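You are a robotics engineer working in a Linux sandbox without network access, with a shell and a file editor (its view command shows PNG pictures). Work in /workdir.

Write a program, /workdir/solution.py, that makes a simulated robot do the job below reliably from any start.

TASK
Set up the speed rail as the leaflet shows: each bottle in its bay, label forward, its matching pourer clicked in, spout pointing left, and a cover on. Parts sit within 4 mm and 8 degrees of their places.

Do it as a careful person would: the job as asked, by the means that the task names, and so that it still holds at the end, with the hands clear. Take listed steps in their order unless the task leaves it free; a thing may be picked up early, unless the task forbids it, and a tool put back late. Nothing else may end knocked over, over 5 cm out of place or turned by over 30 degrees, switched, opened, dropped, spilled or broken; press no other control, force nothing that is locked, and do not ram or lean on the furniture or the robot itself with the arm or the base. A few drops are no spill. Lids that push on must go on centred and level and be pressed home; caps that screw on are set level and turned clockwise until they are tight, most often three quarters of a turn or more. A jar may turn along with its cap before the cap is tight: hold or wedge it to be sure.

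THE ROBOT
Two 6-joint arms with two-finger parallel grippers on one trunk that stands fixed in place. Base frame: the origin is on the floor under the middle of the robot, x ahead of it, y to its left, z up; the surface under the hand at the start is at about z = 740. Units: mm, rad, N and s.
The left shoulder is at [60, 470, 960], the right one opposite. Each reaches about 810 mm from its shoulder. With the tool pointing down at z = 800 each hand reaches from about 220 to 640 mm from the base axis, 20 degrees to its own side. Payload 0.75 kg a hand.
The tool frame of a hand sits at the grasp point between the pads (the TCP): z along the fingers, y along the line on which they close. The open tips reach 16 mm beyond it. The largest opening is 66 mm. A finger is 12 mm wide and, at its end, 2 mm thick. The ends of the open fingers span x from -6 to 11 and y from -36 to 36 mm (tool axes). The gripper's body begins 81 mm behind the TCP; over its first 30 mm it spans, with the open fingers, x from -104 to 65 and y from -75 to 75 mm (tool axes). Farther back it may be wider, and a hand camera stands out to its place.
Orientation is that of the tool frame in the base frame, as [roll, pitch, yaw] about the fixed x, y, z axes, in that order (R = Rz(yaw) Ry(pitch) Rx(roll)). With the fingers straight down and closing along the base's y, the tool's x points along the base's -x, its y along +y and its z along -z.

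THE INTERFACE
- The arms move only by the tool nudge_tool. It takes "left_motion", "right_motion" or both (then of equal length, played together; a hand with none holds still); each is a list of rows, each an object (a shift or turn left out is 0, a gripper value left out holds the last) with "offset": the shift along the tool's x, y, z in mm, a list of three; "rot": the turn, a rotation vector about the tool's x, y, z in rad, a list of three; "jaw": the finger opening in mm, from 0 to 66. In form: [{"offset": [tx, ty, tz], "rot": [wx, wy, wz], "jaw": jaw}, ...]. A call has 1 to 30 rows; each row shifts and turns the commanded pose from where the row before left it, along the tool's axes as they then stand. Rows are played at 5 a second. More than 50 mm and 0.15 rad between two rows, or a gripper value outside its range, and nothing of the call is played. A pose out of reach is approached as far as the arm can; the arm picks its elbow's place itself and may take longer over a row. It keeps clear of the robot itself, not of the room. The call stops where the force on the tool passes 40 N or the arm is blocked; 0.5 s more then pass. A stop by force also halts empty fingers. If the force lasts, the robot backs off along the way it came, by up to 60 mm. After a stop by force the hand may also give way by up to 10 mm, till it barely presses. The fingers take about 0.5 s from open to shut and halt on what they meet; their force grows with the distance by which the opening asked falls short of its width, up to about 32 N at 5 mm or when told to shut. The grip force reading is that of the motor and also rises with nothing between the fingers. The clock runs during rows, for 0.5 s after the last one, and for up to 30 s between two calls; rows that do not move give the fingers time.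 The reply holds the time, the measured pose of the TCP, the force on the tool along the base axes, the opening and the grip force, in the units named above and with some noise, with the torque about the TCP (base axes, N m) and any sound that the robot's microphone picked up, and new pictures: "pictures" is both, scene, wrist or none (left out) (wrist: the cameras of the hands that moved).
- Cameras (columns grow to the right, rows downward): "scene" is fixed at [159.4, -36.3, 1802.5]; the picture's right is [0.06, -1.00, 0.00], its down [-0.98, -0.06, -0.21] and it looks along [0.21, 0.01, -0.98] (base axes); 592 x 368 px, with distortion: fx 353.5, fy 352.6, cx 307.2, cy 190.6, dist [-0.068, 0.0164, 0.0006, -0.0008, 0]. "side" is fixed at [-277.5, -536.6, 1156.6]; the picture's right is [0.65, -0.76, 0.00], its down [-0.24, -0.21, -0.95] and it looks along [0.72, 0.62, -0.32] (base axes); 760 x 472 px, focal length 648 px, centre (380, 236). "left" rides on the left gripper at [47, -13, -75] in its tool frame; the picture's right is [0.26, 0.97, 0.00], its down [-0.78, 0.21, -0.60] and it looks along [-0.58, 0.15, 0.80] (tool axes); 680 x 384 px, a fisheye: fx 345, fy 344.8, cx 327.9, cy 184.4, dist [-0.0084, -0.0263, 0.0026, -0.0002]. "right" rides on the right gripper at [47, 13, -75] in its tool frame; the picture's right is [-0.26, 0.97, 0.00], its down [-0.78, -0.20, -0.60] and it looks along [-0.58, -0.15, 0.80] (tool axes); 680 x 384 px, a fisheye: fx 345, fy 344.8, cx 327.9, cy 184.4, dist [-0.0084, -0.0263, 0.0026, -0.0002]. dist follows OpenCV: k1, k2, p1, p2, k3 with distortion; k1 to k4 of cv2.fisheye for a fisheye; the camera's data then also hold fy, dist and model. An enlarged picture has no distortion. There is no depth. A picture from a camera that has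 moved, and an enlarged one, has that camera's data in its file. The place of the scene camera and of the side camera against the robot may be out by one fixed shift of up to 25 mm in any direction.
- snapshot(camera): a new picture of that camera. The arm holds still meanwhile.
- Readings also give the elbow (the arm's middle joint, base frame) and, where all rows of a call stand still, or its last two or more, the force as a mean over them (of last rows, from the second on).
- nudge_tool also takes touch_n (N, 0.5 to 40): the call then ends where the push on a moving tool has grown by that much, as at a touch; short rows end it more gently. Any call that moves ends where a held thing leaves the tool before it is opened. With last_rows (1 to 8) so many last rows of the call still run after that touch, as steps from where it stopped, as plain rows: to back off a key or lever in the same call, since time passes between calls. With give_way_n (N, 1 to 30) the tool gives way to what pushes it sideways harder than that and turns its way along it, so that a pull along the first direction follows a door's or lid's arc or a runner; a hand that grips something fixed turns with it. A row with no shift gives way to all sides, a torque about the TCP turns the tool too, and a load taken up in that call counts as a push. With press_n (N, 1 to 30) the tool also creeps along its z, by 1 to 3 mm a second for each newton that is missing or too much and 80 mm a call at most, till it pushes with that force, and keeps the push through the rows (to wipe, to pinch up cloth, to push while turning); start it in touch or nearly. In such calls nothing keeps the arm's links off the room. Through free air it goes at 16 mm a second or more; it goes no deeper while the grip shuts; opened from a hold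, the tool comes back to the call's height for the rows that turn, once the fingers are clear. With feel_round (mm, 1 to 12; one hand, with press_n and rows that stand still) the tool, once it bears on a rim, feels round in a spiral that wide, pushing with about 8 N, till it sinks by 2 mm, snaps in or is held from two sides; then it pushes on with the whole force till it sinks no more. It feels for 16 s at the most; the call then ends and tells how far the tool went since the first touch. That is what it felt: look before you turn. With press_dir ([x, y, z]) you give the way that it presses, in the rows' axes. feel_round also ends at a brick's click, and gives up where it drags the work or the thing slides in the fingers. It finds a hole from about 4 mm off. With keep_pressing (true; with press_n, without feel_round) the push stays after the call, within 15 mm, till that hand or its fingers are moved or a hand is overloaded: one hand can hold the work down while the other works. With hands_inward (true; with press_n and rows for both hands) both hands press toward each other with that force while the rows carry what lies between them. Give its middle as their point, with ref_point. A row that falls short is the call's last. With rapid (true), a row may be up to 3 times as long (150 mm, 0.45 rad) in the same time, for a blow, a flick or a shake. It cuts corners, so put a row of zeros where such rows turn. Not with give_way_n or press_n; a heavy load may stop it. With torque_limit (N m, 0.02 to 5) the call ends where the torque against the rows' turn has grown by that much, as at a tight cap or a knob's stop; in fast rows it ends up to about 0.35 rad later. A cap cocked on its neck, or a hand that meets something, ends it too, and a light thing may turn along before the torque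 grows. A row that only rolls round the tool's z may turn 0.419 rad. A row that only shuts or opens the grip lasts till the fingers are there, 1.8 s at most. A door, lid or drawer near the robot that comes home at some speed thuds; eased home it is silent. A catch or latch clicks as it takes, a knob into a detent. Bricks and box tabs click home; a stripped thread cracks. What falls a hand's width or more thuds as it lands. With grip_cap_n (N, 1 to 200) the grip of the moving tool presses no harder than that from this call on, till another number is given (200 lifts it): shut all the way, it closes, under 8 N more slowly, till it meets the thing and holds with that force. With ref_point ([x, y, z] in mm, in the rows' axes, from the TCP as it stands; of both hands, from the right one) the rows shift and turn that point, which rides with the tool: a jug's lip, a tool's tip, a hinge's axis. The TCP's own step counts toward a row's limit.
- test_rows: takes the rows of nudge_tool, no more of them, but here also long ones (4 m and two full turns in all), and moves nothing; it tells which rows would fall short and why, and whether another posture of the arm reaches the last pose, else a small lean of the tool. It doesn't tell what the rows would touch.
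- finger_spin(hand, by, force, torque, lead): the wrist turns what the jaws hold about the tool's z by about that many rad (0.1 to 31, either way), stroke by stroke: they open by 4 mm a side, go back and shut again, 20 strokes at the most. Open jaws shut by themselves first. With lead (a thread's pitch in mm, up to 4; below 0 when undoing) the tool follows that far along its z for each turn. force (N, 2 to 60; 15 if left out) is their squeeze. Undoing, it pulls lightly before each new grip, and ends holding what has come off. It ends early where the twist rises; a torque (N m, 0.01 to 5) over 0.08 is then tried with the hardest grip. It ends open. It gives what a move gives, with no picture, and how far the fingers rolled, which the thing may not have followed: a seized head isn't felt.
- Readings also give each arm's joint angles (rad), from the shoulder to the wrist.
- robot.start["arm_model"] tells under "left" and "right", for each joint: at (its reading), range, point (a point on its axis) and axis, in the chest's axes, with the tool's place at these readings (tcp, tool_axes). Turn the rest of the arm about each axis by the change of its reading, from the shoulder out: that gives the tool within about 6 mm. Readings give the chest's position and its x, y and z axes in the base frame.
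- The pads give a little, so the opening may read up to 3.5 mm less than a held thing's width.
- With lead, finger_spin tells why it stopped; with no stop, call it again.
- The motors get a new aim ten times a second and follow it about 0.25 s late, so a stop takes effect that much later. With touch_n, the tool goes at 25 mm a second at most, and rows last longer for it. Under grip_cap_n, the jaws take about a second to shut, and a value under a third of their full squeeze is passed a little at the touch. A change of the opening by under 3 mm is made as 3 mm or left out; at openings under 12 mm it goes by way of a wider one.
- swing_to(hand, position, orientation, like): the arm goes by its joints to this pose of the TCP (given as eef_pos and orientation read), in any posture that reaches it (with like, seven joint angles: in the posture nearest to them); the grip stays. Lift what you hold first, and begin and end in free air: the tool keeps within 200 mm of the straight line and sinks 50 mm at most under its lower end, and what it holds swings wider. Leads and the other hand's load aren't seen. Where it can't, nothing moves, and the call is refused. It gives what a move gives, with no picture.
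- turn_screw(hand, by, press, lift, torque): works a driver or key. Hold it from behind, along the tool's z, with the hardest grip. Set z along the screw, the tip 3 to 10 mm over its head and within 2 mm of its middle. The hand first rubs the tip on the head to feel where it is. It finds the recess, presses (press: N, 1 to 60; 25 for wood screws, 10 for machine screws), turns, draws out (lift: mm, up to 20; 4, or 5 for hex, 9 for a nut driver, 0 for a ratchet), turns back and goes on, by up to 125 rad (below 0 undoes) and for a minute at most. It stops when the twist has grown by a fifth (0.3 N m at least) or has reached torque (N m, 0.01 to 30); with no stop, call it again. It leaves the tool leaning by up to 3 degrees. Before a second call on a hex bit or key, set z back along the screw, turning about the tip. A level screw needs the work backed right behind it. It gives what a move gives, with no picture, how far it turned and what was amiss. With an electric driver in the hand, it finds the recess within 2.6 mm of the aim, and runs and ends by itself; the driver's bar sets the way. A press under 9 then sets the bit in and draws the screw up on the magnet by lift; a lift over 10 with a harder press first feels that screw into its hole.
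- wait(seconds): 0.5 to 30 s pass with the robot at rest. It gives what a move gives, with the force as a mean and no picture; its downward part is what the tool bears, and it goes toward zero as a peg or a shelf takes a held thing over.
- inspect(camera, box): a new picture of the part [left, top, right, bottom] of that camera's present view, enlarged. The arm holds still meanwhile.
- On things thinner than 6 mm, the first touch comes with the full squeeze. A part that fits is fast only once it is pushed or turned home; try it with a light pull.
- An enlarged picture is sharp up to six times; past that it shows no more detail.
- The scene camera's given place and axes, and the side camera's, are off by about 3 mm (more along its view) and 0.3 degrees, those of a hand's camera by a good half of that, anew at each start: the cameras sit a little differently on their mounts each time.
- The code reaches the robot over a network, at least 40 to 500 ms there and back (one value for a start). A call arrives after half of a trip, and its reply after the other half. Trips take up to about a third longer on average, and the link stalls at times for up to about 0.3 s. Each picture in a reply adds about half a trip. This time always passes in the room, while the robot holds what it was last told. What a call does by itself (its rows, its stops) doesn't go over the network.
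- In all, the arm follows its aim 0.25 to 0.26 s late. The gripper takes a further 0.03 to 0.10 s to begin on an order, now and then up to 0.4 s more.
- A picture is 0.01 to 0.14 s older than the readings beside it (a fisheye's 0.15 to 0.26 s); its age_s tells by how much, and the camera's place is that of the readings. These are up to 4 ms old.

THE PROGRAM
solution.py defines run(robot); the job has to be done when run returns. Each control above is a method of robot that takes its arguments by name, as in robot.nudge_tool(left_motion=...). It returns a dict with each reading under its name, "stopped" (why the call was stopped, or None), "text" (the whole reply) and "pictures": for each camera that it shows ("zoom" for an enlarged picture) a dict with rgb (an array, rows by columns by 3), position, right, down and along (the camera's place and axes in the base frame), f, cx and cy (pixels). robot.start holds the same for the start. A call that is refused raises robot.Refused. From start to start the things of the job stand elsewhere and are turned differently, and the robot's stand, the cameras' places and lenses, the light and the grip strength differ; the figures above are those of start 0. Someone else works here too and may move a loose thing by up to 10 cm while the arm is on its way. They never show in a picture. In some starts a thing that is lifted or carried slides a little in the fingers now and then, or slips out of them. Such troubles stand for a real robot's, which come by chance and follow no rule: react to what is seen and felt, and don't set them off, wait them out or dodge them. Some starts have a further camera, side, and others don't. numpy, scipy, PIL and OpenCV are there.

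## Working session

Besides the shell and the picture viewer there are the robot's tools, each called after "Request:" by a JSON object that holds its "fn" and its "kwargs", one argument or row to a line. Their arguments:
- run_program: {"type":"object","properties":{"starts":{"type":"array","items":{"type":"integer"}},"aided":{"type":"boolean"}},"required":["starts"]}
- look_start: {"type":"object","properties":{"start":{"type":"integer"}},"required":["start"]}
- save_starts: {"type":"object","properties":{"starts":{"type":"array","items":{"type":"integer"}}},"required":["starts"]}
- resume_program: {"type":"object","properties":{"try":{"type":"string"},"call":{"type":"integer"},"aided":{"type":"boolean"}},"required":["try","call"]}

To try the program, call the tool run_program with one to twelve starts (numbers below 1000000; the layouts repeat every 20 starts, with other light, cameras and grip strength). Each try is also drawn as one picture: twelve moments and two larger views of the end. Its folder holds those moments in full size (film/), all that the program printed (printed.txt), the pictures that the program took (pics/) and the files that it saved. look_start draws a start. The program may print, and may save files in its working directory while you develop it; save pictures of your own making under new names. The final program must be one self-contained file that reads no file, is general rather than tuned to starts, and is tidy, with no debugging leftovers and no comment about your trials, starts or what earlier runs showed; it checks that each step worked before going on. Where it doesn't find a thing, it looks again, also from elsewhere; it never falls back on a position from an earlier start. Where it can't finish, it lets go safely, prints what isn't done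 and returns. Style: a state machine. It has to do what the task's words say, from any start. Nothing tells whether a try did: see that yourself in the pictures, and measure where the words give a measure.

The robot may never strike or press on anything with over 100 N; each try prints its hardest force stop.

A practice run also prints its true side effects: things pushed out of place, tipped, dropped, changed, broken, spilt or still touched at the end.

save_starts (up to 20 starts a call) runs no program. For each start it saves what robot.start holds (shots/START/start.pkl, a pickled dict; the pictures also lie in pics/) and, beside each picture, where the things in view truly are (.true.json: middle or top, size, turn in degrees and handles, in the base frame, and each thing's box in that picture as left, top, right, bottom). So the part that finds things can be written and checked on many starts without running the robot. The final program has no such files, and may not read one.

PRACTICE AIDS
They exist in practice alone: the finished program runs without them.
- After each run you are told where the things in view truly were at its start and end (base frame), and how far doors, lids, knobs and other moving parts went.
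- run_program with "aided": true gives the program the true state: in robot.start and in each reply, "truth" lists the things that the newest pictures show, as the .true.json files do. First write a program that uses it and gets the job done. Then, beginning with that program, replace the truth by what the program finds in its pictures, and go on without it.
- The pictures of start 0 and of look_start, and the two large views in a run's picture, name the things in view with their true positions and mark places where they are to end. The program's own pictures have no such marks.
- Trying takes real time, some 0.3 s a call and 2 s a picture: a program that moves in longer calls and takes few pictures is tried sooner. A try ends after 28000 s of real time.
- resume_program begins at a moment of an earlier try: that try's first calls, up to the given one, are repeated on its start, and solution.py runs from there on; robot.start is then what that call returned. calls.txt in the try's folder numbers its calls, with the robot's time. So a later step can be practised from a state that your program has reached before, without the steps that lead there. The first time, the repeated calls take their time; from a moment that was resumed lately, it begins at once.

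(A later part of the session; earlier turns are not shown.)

View /workdir/dev/a.png

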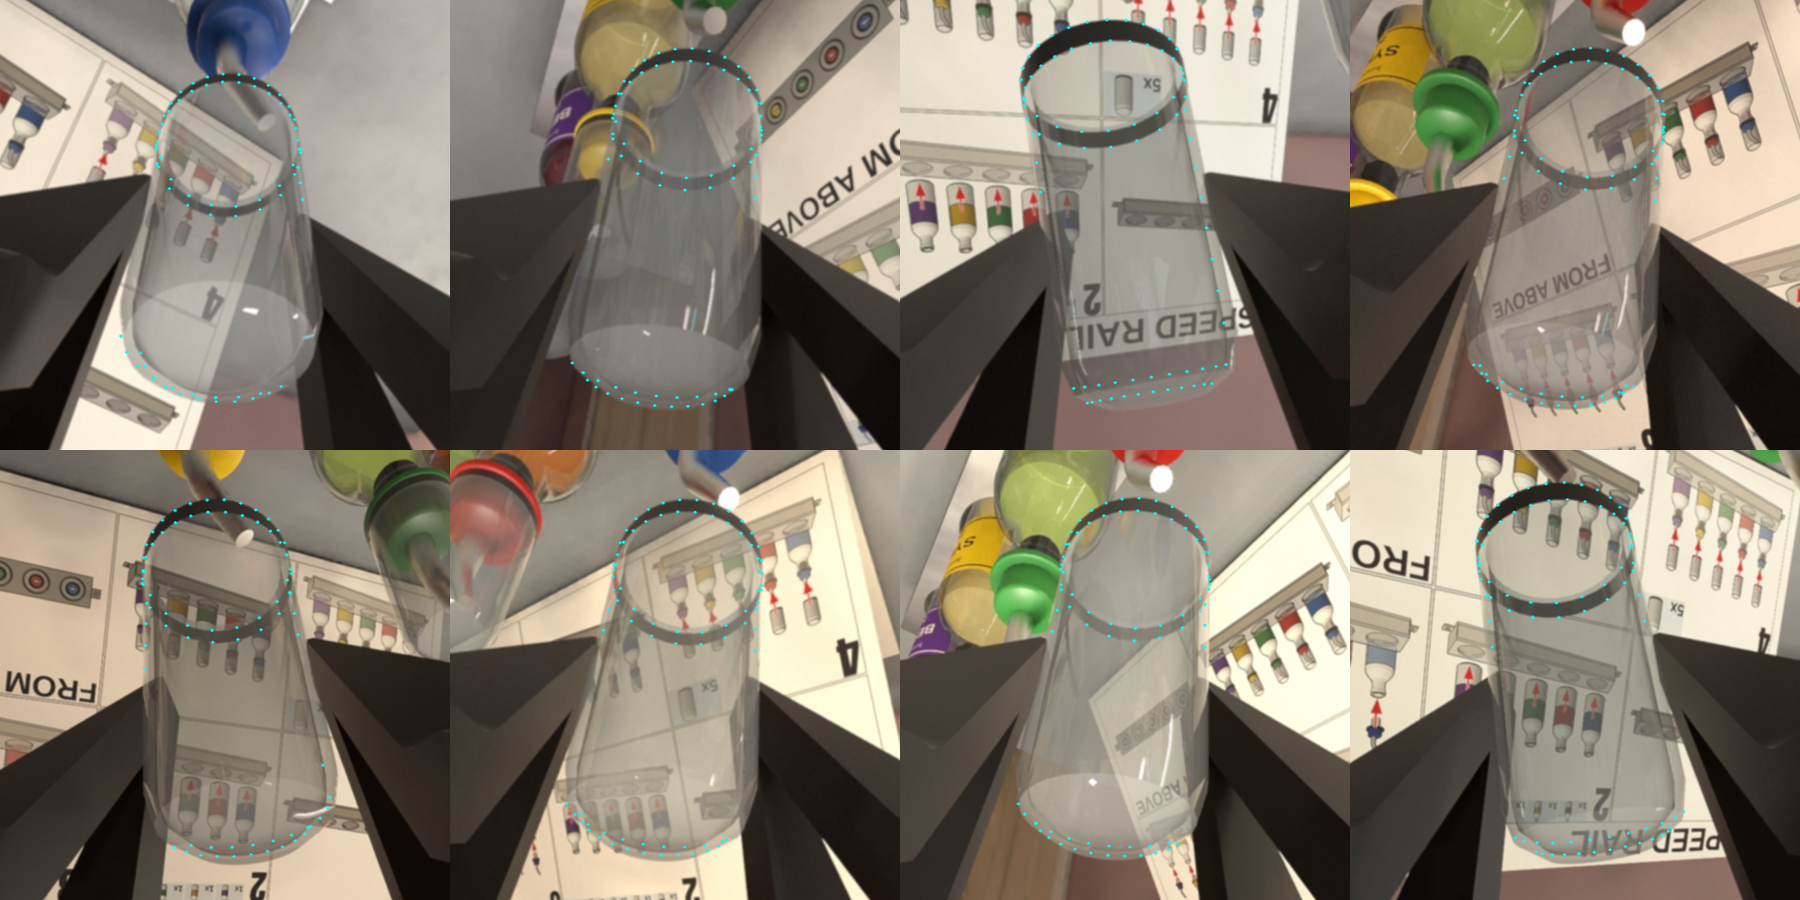

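```bash
cd /workdir; ls; ls src dev runs; wc -l src/*; cat dev/mk.sh dev/main.py dev/rec.py
```

```text
dev
pics
runs
shots
solution.py
src
start0
dev:
a.png
arm0.py
b.png
base.py
cal_004_start0.pkl
cal_004_start4.pkl
e1.py
e10.py
e11.py
e12.py
e13.py
e14.py
e15.py
e16.py
e17.py
e18.py
e19.py
e2.py
e3.py
e4.py
e5.py
e6.py
e7.py
e8.py
e9.py
ed.py
fin.py
fit1.py
fit2.py
fit3.py
fit4.py
fit5.py
fit6.py
fr.py
inh.py
leaf.py
leafT.png
lib.py
main.py
mk.sh
plot.py
pnp.py
rec.py
sc.py
shifts012.pkl
sk.py
slides.py
src_v1
src_v2
t.py
t10.py
t11.py
t12.py
t13.py
t14.py
t15.py
t15b.py
t2.py
t3.py
t4.py
t5.py
t6.py
t7.py
t8.py
t9.py
tr.py
v.py

runs:
002_start2
003_start0
004_start0
004_start4
005_start0
006_start0
007_start0
008_start0
009_start0
010_start0
010_start4
011_start0
012_start0
012_start1
012_start2
012_start3
012_start4
012_start5
012_start6
012_start7
012_start8
012_start9
013_start0
013_start4
013_start5
014_start0
014_start4
014_start5
015_start4
016_start0
016_start5
017_start1
017_start2
018_start0
018_start1
019_start0
019_start2
019_start3
020_start0
021_start0
021_start1
021_start2
021_start3
021_start4
021_start5
022_start1
022_start10
022_start11
022_start12
022_start13
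022_start14
022_start15
022_start2
022_start6
022_start7
022_start8
022_start9

src:
10_geometry.py
20_vision.py
25_parts.py
27_kinds.py
30_arm.py
35_calibration.py
40_bench.py
50_plan.py
60_job.py
   97 src/10_geometry.py
  259 src/20_vision.py
   84 src/25_parts.py
  168 src/27_kinds.py
  281 src/30_arm.py
   84 src/35_calibration.py
  167 src/40_bench.py
  208 src/50_plan.py
  337 src/60_job.py
 1685 total
#!/bin/bash
cd /workdir; cat src/[0-9]*.py dev/rec.py "$@" > solution.py
def run(robot):
    robot=Rec(robot); job=Job(robot); T0=time.time()
    try: job.run()
    except Exception: note('CRASH',traceback.format_exc()); note(robot.last['text'][:300]); print('CRASH')
    finally:
        note('END wall',time.time()-T0,'MB',__import__('resource').getrusage(0).ru_maxrss//1024,'rail',job.bench.rail.p,np.degrees(job.bench.rail.heading))
        robot.save(); pickle.dump(STATES,open('states.pkl','wb'))


import pickle, time, traceback
class Rec:
    """dev: logs every call"""
    def __init__(s, robot):
        global REC; REC=s
        s._r=robot; s.start=robot.start; s.Refused=robot.Refused; s.log=[]; s.f=open('out.txt','w'); s.tag=''; s.extra=[]; s.truth={}; s.n=0
    def __getattr__(s,name):
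        def call(**k):
            o=getattr(s._r,name)(**k); s.last=o; s.n+=1
            s.log.append((name,s.tag,k,{a:b for a,b in o.items() if a!='pictures'}))
            for t in o.get('truth',[]): s.truth[t['name'] if t['name']!='dust cover' else (t['name'],round(t['centre'][0]/8),round(t['centre'][1]/8))]=t
            return o
        return call
    def say(s,*a): print(f'[{s.n}]',*[round(float(x),2) if isinstance(x,(float,np.floating)) else x for x in a],file=s.f,flush=True)
    def save(s): pickle.dump((s.start,s.log,s.extra),open('log.pkl','wb'))
def note(*a): REC.say(*a)
np.set_printoptions(precision=2, suppress=True, linewidth=200)
def pz(p): return None if p is None else (p.p,p.R)
def state_of(job):
    b=job.bench
    return dict(rail=pz(b.rail),leaflet=pz(b.leaflet),block=pz(b.block),corr=pz(b.correction),parts=[(pz(p.pose),p.doubt,p.in_bay,p.done) for p in b.parts],errors=[a.errors for a in job.arms],mounts=[pz(a.mount) for a in job.arms],lens=[a.lens for a in job.arms])
def true_pose(part,T):
    k=part.kind
    if k is COVER:
        c=[t for t in T if t['name']=='dust cover']
        if not c or not part.pose: return None
        t=min(c,key=lambda t:norm(np.array(t['centre'])-part.pose([0,0,31])))
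    else:
        nm=DRINKS[part.bay] if k is BOTTLE else ('blue','red','green','yellow','purple')[part.bay]
        c=[t for t in T if t['name'].startswith(nm) and t['name'].endswith(k.name)]
        if not c: return None
        t=c[0]
    h,a={'bottle':(80,-90),'pourer':(16.7,180),'cover':(31,0)}[k.name]
    p=upright(np.array(t['centre'],float)-[0,0,h],rad(t['yaw']+a)); p.tl=t['tilt']; return p
def vs_truth(part,T=None):
    t=true_pose(part,T or list(REC.truth.values()))
    if t is None or part.pose is None: return f'{part}: {None if part.pose is None else part.pose.p} no truth'
    return f'{part}: {part.pose.p-t.p} {np.degrees(wrap(part.pose.heading-t.heading)) if part.kind.facing else 0:.0f}±{np.degrees(part.doubt):.0f}'
import os
def sketch(view,outline,match,label=''):
    os.makedirs('sk',exist_ok=True)
    im=np.clip(view.image,0,255).astype(np.uint8); im[view.free==0]//=2
    px,n,ok=view.trace(outline,match.pose)
    for p in px[ok]: cv2.circle(im,tuple((p*8).astype(int).tolist()),10,(0,255,255),-1,cv2.LINE_AA,3)
    txt=' '.join(f'{t}{match.support(t):.2f}' for t in dict.fromkeys(match.tags.tolist()))
    cv2.putText(im,f'{REC.n} {label}',(3,22),0,.8,(255,0,0),2); cv2.putText(im,txt,(3,im.shape[0]-8),0,.55,(255,0,255),2)
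    k=len(os.listdir('sk')); cv2.imwrite(f'sk/{REC.n:04d}_{k}.jpg',im[...,::-1]); note('  see',label,txt)
    REC.extra.append((REC.n,label,pz(view.camera),pz(match.pose)))
import re
def latest(): return REC.last.get('truth') or []
def sound():
    m=re.findall(r'(?im)^.*(?:sound|click|thud|heard).*$',REC.last['text']); return ' '.join(m)[:150]
def raw_truth(part):
    t=true_pose(part,latest()); return None if t is None else (t.p.round(1).tolist(),round(float(np.degrees(t.heading)),1),t.tl)
def held_truth(part,pose):
    q=Part(part.kind,part.bay); q.pose=pose; t=true_pose(q,latest())
    return None if t is None else f'{pose.p-t.p} {np.degrees(wrap(pose.heading-t.heading)):.1f} tilt {t.tl}'
def peek(arm):
    if 'side' in REC.start['pictures'] and arm.held:
        v=View(REC.start['pictures']['side']); P=(arm.pose@arm.in_hand).p+[0,0,15]
        box=zoom_box(v.project(P),np.full(2,75*v.scale(P)),v.size); r=REC.inspect(camera='side',box=box)
        os.makedirs('sk',exist_ok=True); im=r['pictures']['zoom']['rgb'][...,::-1].copy(); cv2.putText(im,f'{REC.n} peek',(3,22),0,.8,(0,0,255),2); cv2.imwrite(f'sk/{REC.n:04d}_p.jpg',im)
        note('peek',held_truth(arm.held,arm.pose@arm.in_hand))
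def vs_truth(part,T=None):
    t=true_pose(part,T or latest())
    if t is None or part.pose is None: return f'{part}: {None if part.pose is None else part.pose.p} no truth'
    return f'{part}: {part.pose.p-t.p} {np.degrees(wrap(part.pose.heading-t.heading)) if part.kind.facing else 0:.0f}±{np.degrees(part.doubt):.0f}'
STATES={}
def keep(job,state):
    if job.bench.rail and state: STATES[REC.n]=(state.__name__,state_of(job))
```

```bash
cd /workdir; cat src/10_geometry.py src/20_vision.py
```

```text
import contextlib
import functools
import itertools
import math

import cv2
import numpy as np
from scipy.optimize import linear_sum_assignment
from scipy.sparse.csgraph import dijkstra
from scipy.spatial.transform import Rotation

rad = math.radians
UP = np.array([0.0, 0.0, 1.0])


# ------------------------------------------------------------------ geometry

def turn(vector):
    """Rotation matrix of a rotation vector."""
    return cv2.Rodrigues(np.asarray(vector, float))[0]


def turn_vector(matrix):
    return Rotation.from_matrix(matrix).as_rotvec()


def about_y(angle):
    c, s = math.cos(angle), math.sin(angle)
    return np.array([[c, 0, s], [0, 1, 0], [-s, 0, c]])


def about_z(angle):
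    c, s = math.cos(angle), math.sin(angle)
    return np.array([[c, -s, 0], [s, c, 0], [0, 0, 1]])


def wrap(angle):
    return (angle + math.pi) % math.tau - math.pi


def norm(vectors):
    return np.linalg.norm(vectors, axis=-1)


def unit(vectors):
    return vectors / np.maximum(norm(vectors), 1e-9)[..., None]


def radial(angles):
    """Level unit vectors at these headings."""
    return np.stack([np.cos(angles), np.sin(angles), np.zeros_like(angles)], -1)


def mean_angle(angles, weights):
    """The weighted mean of these angles and their spread round it."""
    mean = math.atan2(weights @ np.sin(angles), weights @ np.cos(angles))
    return mean, math.sqrt(weights @ wrap(angles - mean) ** 2 / weights.sum())


class Pose:
    """A place p and axes R (as columns)."""

    def __init__(self, p=(0, 0, 0), R=np.eye(3)):
        self.p = np.array(p, float)
        self.R = R

    def __call__(self, points):
        return np.asarray(points, float) @ self.R.T + self.p

    def __matmul__(self, other):
        return Pose(self(other.p), self.R @ other.R)

    def inverse(self):
        return Pose(-self.R.T @ self.p, self.R.T)

    def shifted(self, by):
        return Pose(self.p + by, self.R)

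    def varied(self, twist):
        """Shifted by twist[:3] and turned about its own place by twist[3:], in the outer axes."""
        return Pose(self.p + twist[:3], turn(twist[3:]) @ self.R)

    def since(self, other):
        """The twist that leads from the other pose to this one."""
        return np.r_[self.p - other.p, turn_vector(self.R @ other.R.T)]

    @property
    def heading(self):
        return math.atan2(self.R[1, 0] - self.R[0, 1], self.R[0, 0] + self.R[1, 1])

    @property
    def tilt(self):
        return math.acos(min(1.0, self.R[2, 2]))


def upright(p, heading=0.0):
    return Pose(p, about_z(heading))


# -------------------------------------------------------------------- vision

class Outline:
    """Edges of a part as samples in its own frame.

    A sample has a point and a tangent; `bulge` moves it sideways as the camera sees it (the
    outline of something round); it shows only where `facing` points at the camera; `shade`
    is +1 where it gets brighter across the edge, -1 where darker and 0 where that is open.
    `cores` are upright cylinders (radius, bottom, top) that hide the samples behind them.
    """

    def __init__(self, cores=()):
        self.cores = cores
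        self.points, self.tangents, self.facing = (np.zeros((0, 3)) for _ in range(3))
        self.bulge, self.shade = np.zeros(0), np.zeros(0)
        self.tags = np.zeros(0, str)

    def add(self, tag, points, tangents, bulge=0.0, facing=(0, 0, 0), shade=0):
        n = len(points)
        self.points = np.r_[self.points, points]
        self.tangents = np.r_[self.tangents, np.broadcast_to(unit(tangents), (n, 3))]
        self.facing = np.r_[self.facing, np.broadcast_to(facing, (n, 3))]
        self.bulge = np.r_[self.bulge, np.broadcast_to(bulge, n)]
        self.shade = np.r_[self.shade, np.full(n, shade)]
        self.tags = np.r_[self.tags, np.full(n, tag)]
        return self

    def ring(self, tag, radius, z, n=36, facing=(0, 0), span=math.pi, centre=(0, 0), **more):
        """A level circle or arc; facing gives the outward and the upward part."""
        angles = ((np.arange(n) + 0.5) / n * 2 - 1) * span
        out = radial(angles)
        return self.add(tag, radius * out + [*centre, z], radial(angles + math.pi / 2),
                        facing=facing[0] * out + facing[1] * UP, **more)

    def line(self, tag, a, b, n=8, **more):
        a, b = np.array(a, float), np.array(b, float)
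        return self.add(tag, a + np.outer((np.arange(n) + 0.5) / n, b - a), b - a, **more)

    def tube(self, tag, a, b, radius_a, radius_b, n=8, shade=0):
        """Both flanks of a round rod."""
        radii = radius_a + (np.arange(n) + 0.5) / n * (radius_b - radius_a)
        self.line(tag, a, b, n, bulge=radii, shade=shade)
        return self.line(tag, b, a, n, bulge=radii[::-1], shade=shade)

    def only(self, *tags):
        part = Outline(self.cores)
        keep = np.isin(self.tags, tags)
        for name in ("points", "tangents", "facing", "bulge", "shade", "tags"):
            setattr(part, name, getattr(self, name)[keep])
        return part

    def without(self, *tags):
        return self.only(*set(self.tags) - set(tags))

    def hidden(self, points, eye):
        hidden = np.zeros(len(points), bool)
        way = eye - points
        nearest = -(points * way)[:, :2].sum(1) / np.maximum((way * way)[:, :2].sum(1), 1e-9)
        for radius, *ends in self.cores:
            first, last = np.sort((np.array(ends)[:, None] - points[:, 2]) / (way[:, 2] + 1e-9), 0)
            share = np.clip(nearest, np.maximum(first, 0), last)
            hidden |= (last > 0) & (norm((points + share[:, None] * way)[:, :2]) < radius)
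        return hidden


def shares(colours):
    return (colours + 1) / (colours + 1).sum(-1, keepdims=True)


def off_tint(tints, tint, least, most):
    """How far the tints lie from a range of strengths of one tint."""
    strength = np.clip(tints @ tint / (tint @ tint + 1e-9), least, most)
    return norm(tints - strength[..., None] * tint)


class View:
    """An enlarged (so distortion-free) picture with the pose of its camera."""

    BINS = 8

    def __init__(self, picture, correction=Pose()):
        self.image = cv2.GaussianBlur(picture["rgb"].astype(np.float32), (0, 0), 0.9)
        self.size = np.array(self.image.shape[1::-1])
        self.focal = picture["f"]
        self.centre = np.array([picture["cx"], picture["cy"]]) - 0.5
        axes = np.array([picture["right"], picture["down"], picture["along"]], float).T
        self.given = Pose(picture["position"], Rotation.from_matrix(axes).as_matrix())
        self.camera = correction @ self.given
        self.free = np.ones(self.image.shape[:2], np.uint8)
        self.edge_maps = {}

    def project(self, points):
        local = (points - self.camera.p) @ self.camera.R
        return self.focal * local[..., :2] / np.maximum(local[..., 2:], 1.0) + self.centre

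    def scale(self, point):
        """Pixels to the millimetre at a point."""
        return self.focal / max((point - self.camera.p) @ self.camera.R[:, 2], 30.0)

    def mask(self, points, margin=3):
        """Leave out what the hull of these points covers."""
        points = points[(points - self.camera.p) @ self.camera.R[:, 2] > 10]
        if len(points) > 2:
            hull = cv2.convexHull(self.project(points).round().astype(np.int32))
            cv2.fillConvexPoly(self.free, hull, 0)
            cv2.polylines(self.free, [hull], True, 0, round(2 * margin))

    def shows(self, pixels):
        inside = ((pixels > 2) & (pixels < self.size - 3)).all(-1)
        at = np.clip(pixels, 0, self.size - 1).astype(int)
        return inside & (self.free[at[..., 1], at[..., 0]] > 0)

    def sample(self, pixels):
        grid = pixels.reshape(len(pixels), -1, 2).astype(np.float32)
        colours = cv2.remap(self.image, grid, None, cv2.INTER_LINEAR, borderMode=cv2.BORDER_REPLICATE)
        return colours.reshape(pixels.shape[:-1] + (3,))

    def tints(self, points):
        """The colour at each point as shares of red, green and blue, less those of the picture's grey."""
        everywhere = shares(self.image[::8, ::8].reshape(-1, 3))
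        greyest = everywhere[norm(everywhere - 1 / 3).argsort()[:len(everywhere) // 2]]
        return shares(self.sample(self.project(points))) - np.median(greyest, 0)

    def edge_points(self, outline, pose):
        """Where the samples lie in the room, their normals in the picture, and which face us."""
        points, tangents = pose(outline.points), outline.tangents @ pose.R.T
        across = np.cross(points - self.camera.p, tangents)
        sine = np.clip(outline.bulge / np.maximum(norm(across), 1.0), -0.8, 0.8)
        points = points + unit(across) * (outline.bulge / np.sqrt(1 - sine ** 2))[:, None]
        sight = unit(points - self.camera.p)
        normals = unit(np.cross(sight, tangents) @ self.camera.R[:, :2])
        facing = ((outline.facing @ pose.R.T) * sight).sum(1) <= 0.0
        facing &= ~outline.hidden(*map(pose.inverse(), (points, self.camera.p)))
        return points, normals, facing & (np.abs((sight * tangents).sum(1)) < 0.99)

    def trace(self, outline, pose):
        points, normals, facing = self.edge_points(outline, pose)
        pixels = self.project(points)
        return pixels, normals, facing & self.shows(pixels)

    def edges(self, pixels, normals, reach, shade):
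        """The edges met across each sample: their distances in pixels and strengths (0 to 1)."""
        steps = np.arange(-math.ceil(reach) - 2, math.ceil(reach) + 3.0)
        lines = pixels[:, None] + steps[:, None] * normals[:, None]
        along = 1.5 * normals[:, None, ::-1] * [1, -1]
        before, middle, after = (self.sample(lines + k * along) for k in (-1, 0, 1))
        profile = (before + middle + after) / 3
        slope = (profile[:, 2:] - profile[:, :-2]) / 2
        size = norm(slope)
        low, peak, high = size[:, :-2], size[:, 1:-1], size[:, 2:]
        askew = norm(after - before)[:, 2:-2] / 3
        found = (peak > low) & (peak >= high) & (peak > 1.5 * askew) & self.shows(lines[:, 2:-2])
        found &= slope[:, 1:-1].sum(-1) * shade[:, None] >= 0
        where = steps[2:-2] + np.clip((high - low) / np.maximum(4 * peak - 2 * low - 2 * high, 1e-6), -0.5, 0.5)
        return where, found * peak ** 2 / (peak ** 2 + 3.0 ** 2)

    def edge_map(self, slack):
        """For each direction, how far an edge within `slack` pixels stands out from its surroundings."""
        slack = max(1, round(slack))
        if slack not in self.edge_maps:
            gx, gy = (cv2.Sobel(self.image, -1, *order) / 8 for order in ((1, 0), (0, 1)))
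            xx, xy, yy = (gx * gx).sum(2), (gx * gy).sum(2), (gy * gy).sum(2)
            disc = cv2.getStructuringElement(cv2.MORPH_ELLIPSE, (2 * slack + 1,) * 2)
            maps = []
            for angle in np.arange(self.BINS) * math.pi / self.BINS:
                c, s = math.cos(angle), math.sin(angle)
                power = c * c * xx + 2 * c * s * xy + s * s * yy
                layer = cv2.dilate((power / (xx + yy + 1e-3)) ** 4 * power / (power + 3.0 ** 2), disc)
                layer = cv2.GaussianBlur(layer, (0, 0), slack / 2)
                maps.append(layer - cv2.blur(layer, (12 * slack + 1,) * 2))
            self.edge_maps[slack] = np.array(maps)
        return self.edge_maps[slack]


def search(view, outline, pose, shifts, step):
    """How well the outline matches at each of these shifts of the pose, which lie `step` mm apart."""
    maps = view.edge_map(0.6 * step * view.scale(pose.p + shifts.mean(0)))
    scores = np.zeros(len(shifts))
    blocks = np.unique(np.round(shifts / 50), axis=0, return_inverse=True)[1].ravel()
    for block in range(blocks.max() + 1):
        these = shifts[blocks == block]
        middle = these.mean(0)
        points, normals, facing = view.edge_points(outline, pose.shifted(middle))
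        bins = np.round(np.arctan2(normals[facing, 1], normals[facing, 0]) / math.pi * view.BINS).astype(int)
        pixels = view.project(points[facing] + (these - middle)[:, None])
        at = np.clip(pixels + 0.5, 0, view.size - 1).astype(int)
        shown = view.shows(pixels)
        total = (maps[bins % view.BINS, at[..., 1], at[..., 0]] * shown).sum(1)
        scores[blocks == block] = total / np.maximum(shown.sum(1), 0.7 * facing.sum() + 1)
    return scores


def level_grid(reach, step):
    ticks = np.arange(-round(reach / step), round(reach / step) + 1) * step
    grid = np.array([(x, y, 0.0) for x in ticks for y in ticks])
    return grid[norm(grid) <= reach + 0.5 * step]


class Match:
    """An outline fitted to a picture: its pose, how firmly that is fixed, and which samples met an edge."""

    def __init__(self, pose, firmness, tags, met):
        self.pose, self.firmness, self.tags, self.met = pose, firmness, tags, met

    def support(self, *tags):
        met = self.met[np.isin(self.tags, tags)] if tags else self.met
        return met.sum() / max(len(met), 5)


def fit(view, outline, pose, spread, reach=3.0, expected=None):
    """Fit the outline to the edges within `reach` mm.

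    `spread` is the doubt about the expected pose, as six standard deviations or a covariance.
    """
    expected = expected or pose
    spread = np.asarray(spread, float)
    prior = np.linalg.inv(spread) if spread.ndim == 2 else np.diag(spread ** -2.0)
    probes = np.diag([0.1] * 3 + [0.001] * 3)
    scale = view.scale(pose.p)
    finest = max(0.8, 0.22 * scale)
    widths = np.geomspace(max(reach * scale / 2, finest), finest, 4)
    for width in [*widths, finest]:
        pixels, normals, shown = view.trace(outline, pose)
        if shown.sum() < 6:
            return Match(pose, np.zeros((6, 6)), outline.tags[:0], np.zeros(0))
        slopes = np.array([((view.trace(outline, pose.varied(probe))[0] - pixels) * normals).sum(1) / probe.sum()
                           for probe in probes]).T[shown]
        where, strength = view.edges(pixels[shown], normals[shown], 3 * width, outline.shade[shown])
        twist, off = np.zeros(6), pose.since(expected)
        for _ in range(6):
            weights = strength * np.exp(-0.5 * ((where - (slopes @ twist)[:, None]) / width) ** 2)
            total = weights.sum(1)
            met = total / (total + 0.15)
            aims = (weights * where).sum(1) / np.maximum(total, 1e-9)
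            weighted = slopes.T * met / width ** 2
            twist = np.linalg.solve(weighted @ slopes + prior, weighted @ aims - prior @ off)
        pose = pose.varied(twist)
    return Match(pose, weighted @ slopes, outline.tags[shown], np.minimum(total, 1.0))


def best_places(scores, grid, count, apart):
    """Indices of the highest scores that lie well apart."""
    scores, chosen = scores.copy(), []
    for _ in range(count):
        chosen.append(int(scores.argmax()))
        scores[norm(grid - grid[chosen[-1]]) < apart] = -1
    return chosen


def find(view, outline, pose, reach, step, spread, turns=(0.0,), tries=3):
    """Search the picture within reach of the pose, fit at the likeliest places and keep the best."""
    grid = level_grid(reach, step)
    poses = [pose.varied([0, 0, 0, 0, 0, angle]) for angle in turns]
    scores = np.array([search(view, outline, each, grid, step) for each in poses])
    matches = [fit(view, outline, poses[scores[:, k].argmax()].shifted(grid[k]), spread, 1.5 * step)
               for k in best_places(scores.max(0), grid, tries, 2.5 * step)]
    return max(matches, key=lambda match: match.met.sum())
```

```bash
cd /workdir; cat src/25_parts.py src/27_kinds.py
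```

```text
# --------------------------------------------------------------------- parts

TABLE, BAY_FLOOR, BLOCK_TOP, RAIL_TOP = 740.0, 744.0, 772.0, 783.0
BAY_PITCH, HOLE_PITCH = 85.0, 52.0
DRINKS = ("gin", "rum", "lime", "syrup", "berry")   # the bays from left to right
LABEL_SPAN = rad(77)
SPOUT_TIP = np.array([9.0, 0.0, 55.5])
LEAFLET_WIDTH, LEAFLET_DEPTH, LEAFLET_HEIGHT = 420.0, 150.0, 262.0


def rectangle(outline, half_x, half_y, spacing):
    corners = [(half_x, -half_y, 0), (half_x, half_y, 0), (-half_x, half_y, 0), (-half_x, -half_y, 0)]
    for k, half in enumerate((half_y, half_x) * 2):
        outline.line("side", corners[k], corners[(k + 1) % 4], max(8, round(2 * half / spacing)))
    return outline


def rail_outline():
    """The rail's top plate, from its middle."""
    outline = rectangle(Outline(), 40, 215, 14)
    for bay in range(-2, 3):
        outline.ring("hole", 31.0, 0, 28, centre=(0, BAY_PITCH * bay))
    return outline


def block_outline():
    """The top of the pourers' block; each seat shows either a flange or its hole."""
    outline = rectangle(Outline(), 21.7, 128, 7)
    for hole, radius in itertools.product(range(-2, 3), (10.65, 17.0)):
        outline.ring("seat", radius, 0, 12, centre=(0, HOLE_PITCH * hole))
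    return outline


def leaflet_outline():
    """The leaning sheet, from the middle of its lower edge."""
    half = LEAFLET_WIDTH / 2
    corners = [(0, half, 0), (0, -half, 0), (LEAFLET_DEPTH, -half, LEAFLET_HEIGHT), (LEAFLET_DEPTH, half, LEAFLET_HEIGHT)]
    outline = Outline()
    for k in range(4):
        outline.line("side", corners[k], corners[(k + 1) % 4], 25, shade=-1)
    return outline


def bottle_outline():
    """From the middle of the foot, with the label towards x."""
    outline = Outline()
    outline.ring("foot", 27.8, 2.5, 24, facing=(1, 0)).tube("foot", (0, 0, 5), (0, 0, 45), 28.1, 28.1, 5)
    outline.tube("body", (0, 0, 45), (0, 0, 107), 28.1, 28.1, 10).ring("shoulder", 27.7, 110.5, 24, facing=(-1, 0))
    outline.ring("level", 23.6, 111.5, 48).tube("drink", (0, 0, 45), (0, 0, 108), 25.5, 25.5, 8)
    outline.ring("neck", 14.0, 160, 20).tube("neck", (0, 0, 138), (0, 0, 150), 12.6, 12.6, 3)
    outline.tube("neck", (0, 0, 153), (0, 0, 159), 14.0, 14.0, 2)
    for z in (52.1, 54.7, 56.2, 98.0, 99.4, 102.2):
        outline.ring("label", 28.3, z, 12, facing=(1, 0), span=LABEL_SPAN)
    for out in radial(np.array([-LABEL_SPAN, LABEL_SPAN])):
        outline.line("seam", 28.3 * out + 55 * UP, 28.3 * out + 97 * UP, 12, facing=out)
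    return outline


def pourer_outline():
    """From the middle of the flange's underside, with the spout towards x."""
    outline = Outline([(12.4, 3.2, 15.7), (16.4, 0.0, 2.9)])
    outline.ring("flange", 17.0, 0.3, 36, facing=(1, 0)).ring("flange", 16.85, 2.9, 36, facing=(-1, 0))
    outline.ring("collar", 12.8, 3.2, 24, facing=(1, 0)).ring("collar", 12.5, 16.0, 24, facing=(-1, 0))
    outline.tube("collar", (0, 0, 5), (0, 0, 15), 12.8, 12.8, 5)
    bend = np.array([-2.05, 0.0, 36.4])
    along = unit(SPOUT_TIP - bend)
    outline.tube("spout", (-2, 0, 19), bend - 3 * UP, 4.65, 3.9, 8).tube("spout", bend + 3 * along, SPOUT_TIP, 3.7, 2.55, 12)
    axes = about_y(math.acos(along[2]))
    angles = np.arange(12) * math.tau / 12
    return outline.add("tip", SPOUT_TIP + 2.55 * radial(angles) @ axes.T, radial(angles + math.pi / 2) @ axes.T)


def cover_outline():
    """From the middle of the rim, which has a dark band."""
    outline = Outline()
    outline.ring("band", 16.6, 0, 30, facing=(1, 0), shade=1).ring("band", 16.6, 3.9, 30, facing=(1, 0), shade=-1)
    outline.ring("back", 16.6, 0, 16, facing=(-1, 0)).ring("back", 16.6, 3.9, 16, facing=(-1, 0))
    outline.tube("wall", (0, 0, 6), (0, 0, 54), 16.35, 16.35, 8)
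    return outline.ring("top", 15.5, 57, 24, facing=(-1, 0))


RAIL, LEAFLET, BLOCK = rail_outline(), leaflet_outline(), block_outline()


def spots(*rings, count=24):
    return np.concatenate([radius * radial(np.arange(count) * math.tau / count) + z * UP for radius, z in rings])


class Kind:
    """What the parts of one sort share.

    bulk: (radius, top) of the upright cylinders that hold it; bottom: its lowest point;
    grip: the height where it is held, by this point of the tool (pad), coming in with this
    opening; width and squeeze: of the closed grip; lift: how far it goes straight in and out;
    seat and facing: its height and heading in the finished rail.
    """

    in_grip = [0.002] * 3   # the doubt about its turn in a sound grip

    def hold(self, pose, heading, lean):
        """The tool's pose for holding the part."""
        axes = tool_axes(heading, lean)
        return Pose(pose([0, 0, self.grip]) - axes @ self.pad, axes)

    def solids(self, place):
        return [(*place[:2], 0, 0, 0, radius, place[2] + top) for radius, top in self.bulk]

    def hull(self):
        """Points on the part's outside."""
        ends = [self.bottom] + [top for _, top in self.bulk]
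        return spots(*[(radius, z) for (radius, top), low in zip(self.bulk, ends)
                       for z in np.linspace(low, top, 2 + int((top - low) / 30))], count=10)

    def locate(self, view, pose, bay, in_bay, reach):
        """Find the part standing within reach of the pose: its match and the doubt about its heading, or None."""
        unseen = ("foot",) if in_bay else ()
        spread = [10, 10, 1 if self is COVER and not in_bay else 3, 0.002, 0.002, 0.1]
        match = find(view, self.plain.without(*unseen), pose, reach, self.step, spread)
        doubt = math.pi
        if self.facing:
            heading, doubt = self.turn_of(view, match.pose, bay)
            if doubt < rad(20):
                expected = upright(pose.p, heading)
                match = fit(view, self.outline.without(*unseen), upright(match.pose.p, heading), spread, 1.5, expected)
                doubt = self.doubt_of(view, match) if match.support(self.mark) > 0.5 else doubt + rad(4)
            else:
                match.pose = upright(match.pose.p, heading)
            misfits = self.colour_misfits(view, match.pose)
            if misfits[bay] > misfits.min() + 0.02:
                return None
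        sketch(view, self.outline, match, f"{self.name} {np.degrees(doubt):.0f}")
        return (match, doubt) if match.support(*self.sure) > 0.4 else None

    def locate_held(self, view, pose, bay, turned):
        """Find the part in the fingers, where it may have slid down from the pose, or also have turned."""
        spread = [2, 2, 2] + ([0.06] * 3 if turned else self.in_grip)
        slides = np.outer(np.arange(0, -45, -self.step), pose.R[:, 2])
        slid = pose.shifted(slides[search(view, self.plain, pose, slides, self.step).argmax()])
        if turned and self is POURER:
            slid = fit(view, self.plain, slid, spread, 4).pose
            slid = Pose(slid.p, about_z(self.turn_of(view, slid, bay)[0] - slid.heading) @ slid.R)
        kept, other = (fit(view, self.outline, each, spread, 3) for each in (pose, slid))
        return other if other.support() > kept.support() + 0.05 else kept

    def poor_view(self, pose, eyes):
        """How far from the best direction each of these eyes sees the part."""
        x, y, z = unit(pose.inverse()(eyes) - self.middle * UP).T
        return np.abs(np.arcsin(z) - rad(45)) + (np.abs(np.abs(np.arctan2(y, x)) - self.best_side) if self.facing else 0)

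    def colour_misfits(self, view, pose):
        """How badly the part's colours fit those of each bay."""
        points = pose(self.colour_spots)
        tints = view.tints(points)[view.shows(view.project(points))]
        return np.array([np.min([off_tint(tints, tint, 0, 1.5) for tint in known], 0).sum() / max(len(tints), 1)
                         for known in self.tints])


class Bottle(Kind):
    name = "bottle"
    bulk, bottom = ((28, 120), (21, 131), (14, 160)), 0
    grip, pad, opening, width, squeeze, lift = 150, (3, 0, 4), 52, 26, 200, 62
    seat, entry, facing, weight = BAY_FLOOR, 39, math.pi, 3.5
    outline = bottle_outline()
    plain = outline.without("label", "seam")
    sure, mark, step, middle, size = ("body", "level"), "seam", 2.5, 95, 105
    distance, best_side = 240, rad(60)
    least_score, least_support, leftmost = 0.18, 0.42, 490
    colour_spots = spots((12, 111), (19, 111), (15, 60), (15, 10))
    tints = np.array([[(-0.5, 1, -0.5), (-19, -3, 22)], [(19, -1, -18), (34, -17, -17)], [(4, 6, -10), (-9, 16, -7)],
                      [(7, 2, -9), (17, 7, -24)], [(18, -12, -6), (2, -13, 11)]]) / 100   # liquid and label

    def doubt_of(self, view, match):
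        """A label's end tells the less, the more it is turned away."""
        x, y, _ = match.pose.inverse()(view.camera.p)
        return rad(1.5) / max(0.3, math.cos(abs(math.atan2(y, x)) - LABEL_SPAN)) ** 2

    def turn_of(self, view, pose, bay):
        """Where the label faces, and the doubt about that, from the colours round the bottle."""
        angles = np.radians(np.arange(0, 360, 2.0))
        band = pose.p + 28.3 * radial(angles)[:, None] + np.arange(56, 97, 2.0)[:, None] * UP
        tints = view.tints(band)
        liquid, label = self.tints[bay]
        likeness = off_tint(tints, liquid, 0, 1.1) - off_tint(tints, label, 0.55, 1.5)
        likeness = np.quantile(np.clip(likeness / 0.03, -1, 1), 0.7, axis=1)
        facing = (radial(angles) * unit((view.camera.p - band[:, 0]) * [1, 1, 0])).sum(1)
        weights = np.clip(2 * facing - 0.4, 0, 1) * view.shows(view.project(band)).mean(1)
        odds = (np.abs(wrap(angles[:, None] - angles)) < LABEL_SPAN) @ (weights * likeness)
        return mean_angle(angles, np.exp(odds - odds.max()))


class Pourer(Kind):
    name = "pourer"
    bulk, bottom = ((17, 3.2), (13, 16.2), (7, 38), (11, 58)), -24
    grip, pad, opening, width, squeeze, lift = 13.2, (3, 0, 10), 35, 24, 200, 44
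    seat, entry, facing, weight = BAY_FLOOR + 160.3, 24, math.pi / 2, 0.2
    outline = pourer_outline()
    plain = outline.only("flange", "collar")
    sure, mark, step, middle, size = ("flange",), "tip", 1.2, 22, 50
    distance, best_side, in_grip = 175, rad(45), [0.01, 0.01, 0.03]
    colour_spots = spots((9.5, 16), (15, 3))
    tints = np.array([[(-10, -3, 13)], [(24, -12, -12)], [(-5, 10, -5)], [(8, 5, -13)], [(2, -9, 7)]]) / 100

    def doubt_of(self, view, match):
        return rad(1)

    def turn_of(self, view, pose, bay):
        """Where the spout points, and the doubt about that."""
        spout = self.outline.only("spout", "tip")
        angles = np.radians(np.arange(0, 360, 5.0))
        width = max(1.0, 0.5 * view.scale(pose.p))
        odds = np.zeros(len(angles))
        for k, angle in enumerate(angles):
            pixels, normals, shown = view.trace(spout, Pose(pose.p, about_z(angle - pose.heading) @ pose.R))
            if shown.any():
                where, strength = view.edges(pixels[shown], normals[shown], 3 * width, spout.shade[shown])
                odds[k] = (strength * np.exp(-0.5 * (where / width) ** 2)).max(1).sum()
        return mean_angle(angles, np.exp(odds - odds.max()))


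class Cover(Kind):
    name = "cover"
    bulk, bottom = ((16.5, 62),), 0
    grip, pad, opening, width, squeeze, lift = 36, (3, 0, 4), 48, 31, 16, 72
    seat, entry, facing, weight = BAY_FLOOR + 163.5, 55, None, 0.1
    outline = cover_outline()
    plain = outline.only("band", "wall", "top")
    sure, step, middle, size = ("band",), 1.5, 24, 55
    distance = 175
    least_score, least_support, leftmost = 0.22, 0.2, 400


BOTTLE, POURER, COVER = Bottle(), Pourer(), Cover()


class Part:
    def __init__(self, kind, bay):
        self.kind, self.bay = kind, bay
        self.pose = None          # None while it is not found
        self.doubt = math.pi      # about its heading
        self.in_bay = self.studied = self.hidden = self.done = False

    def update(self, pose, doubt):
        """Take a new place, and the new heading unless the old one is surer."""
        if doubt <= self.doubt:
            self.pose, self.doubt = upright(pose.p, pose.heading), doubt
        else:
            self.pose = upright(pose.p, self.pose.heading)

    def __str__(self):
        return f"{DRINKS[self.bay]} {self.kind.name}"
```

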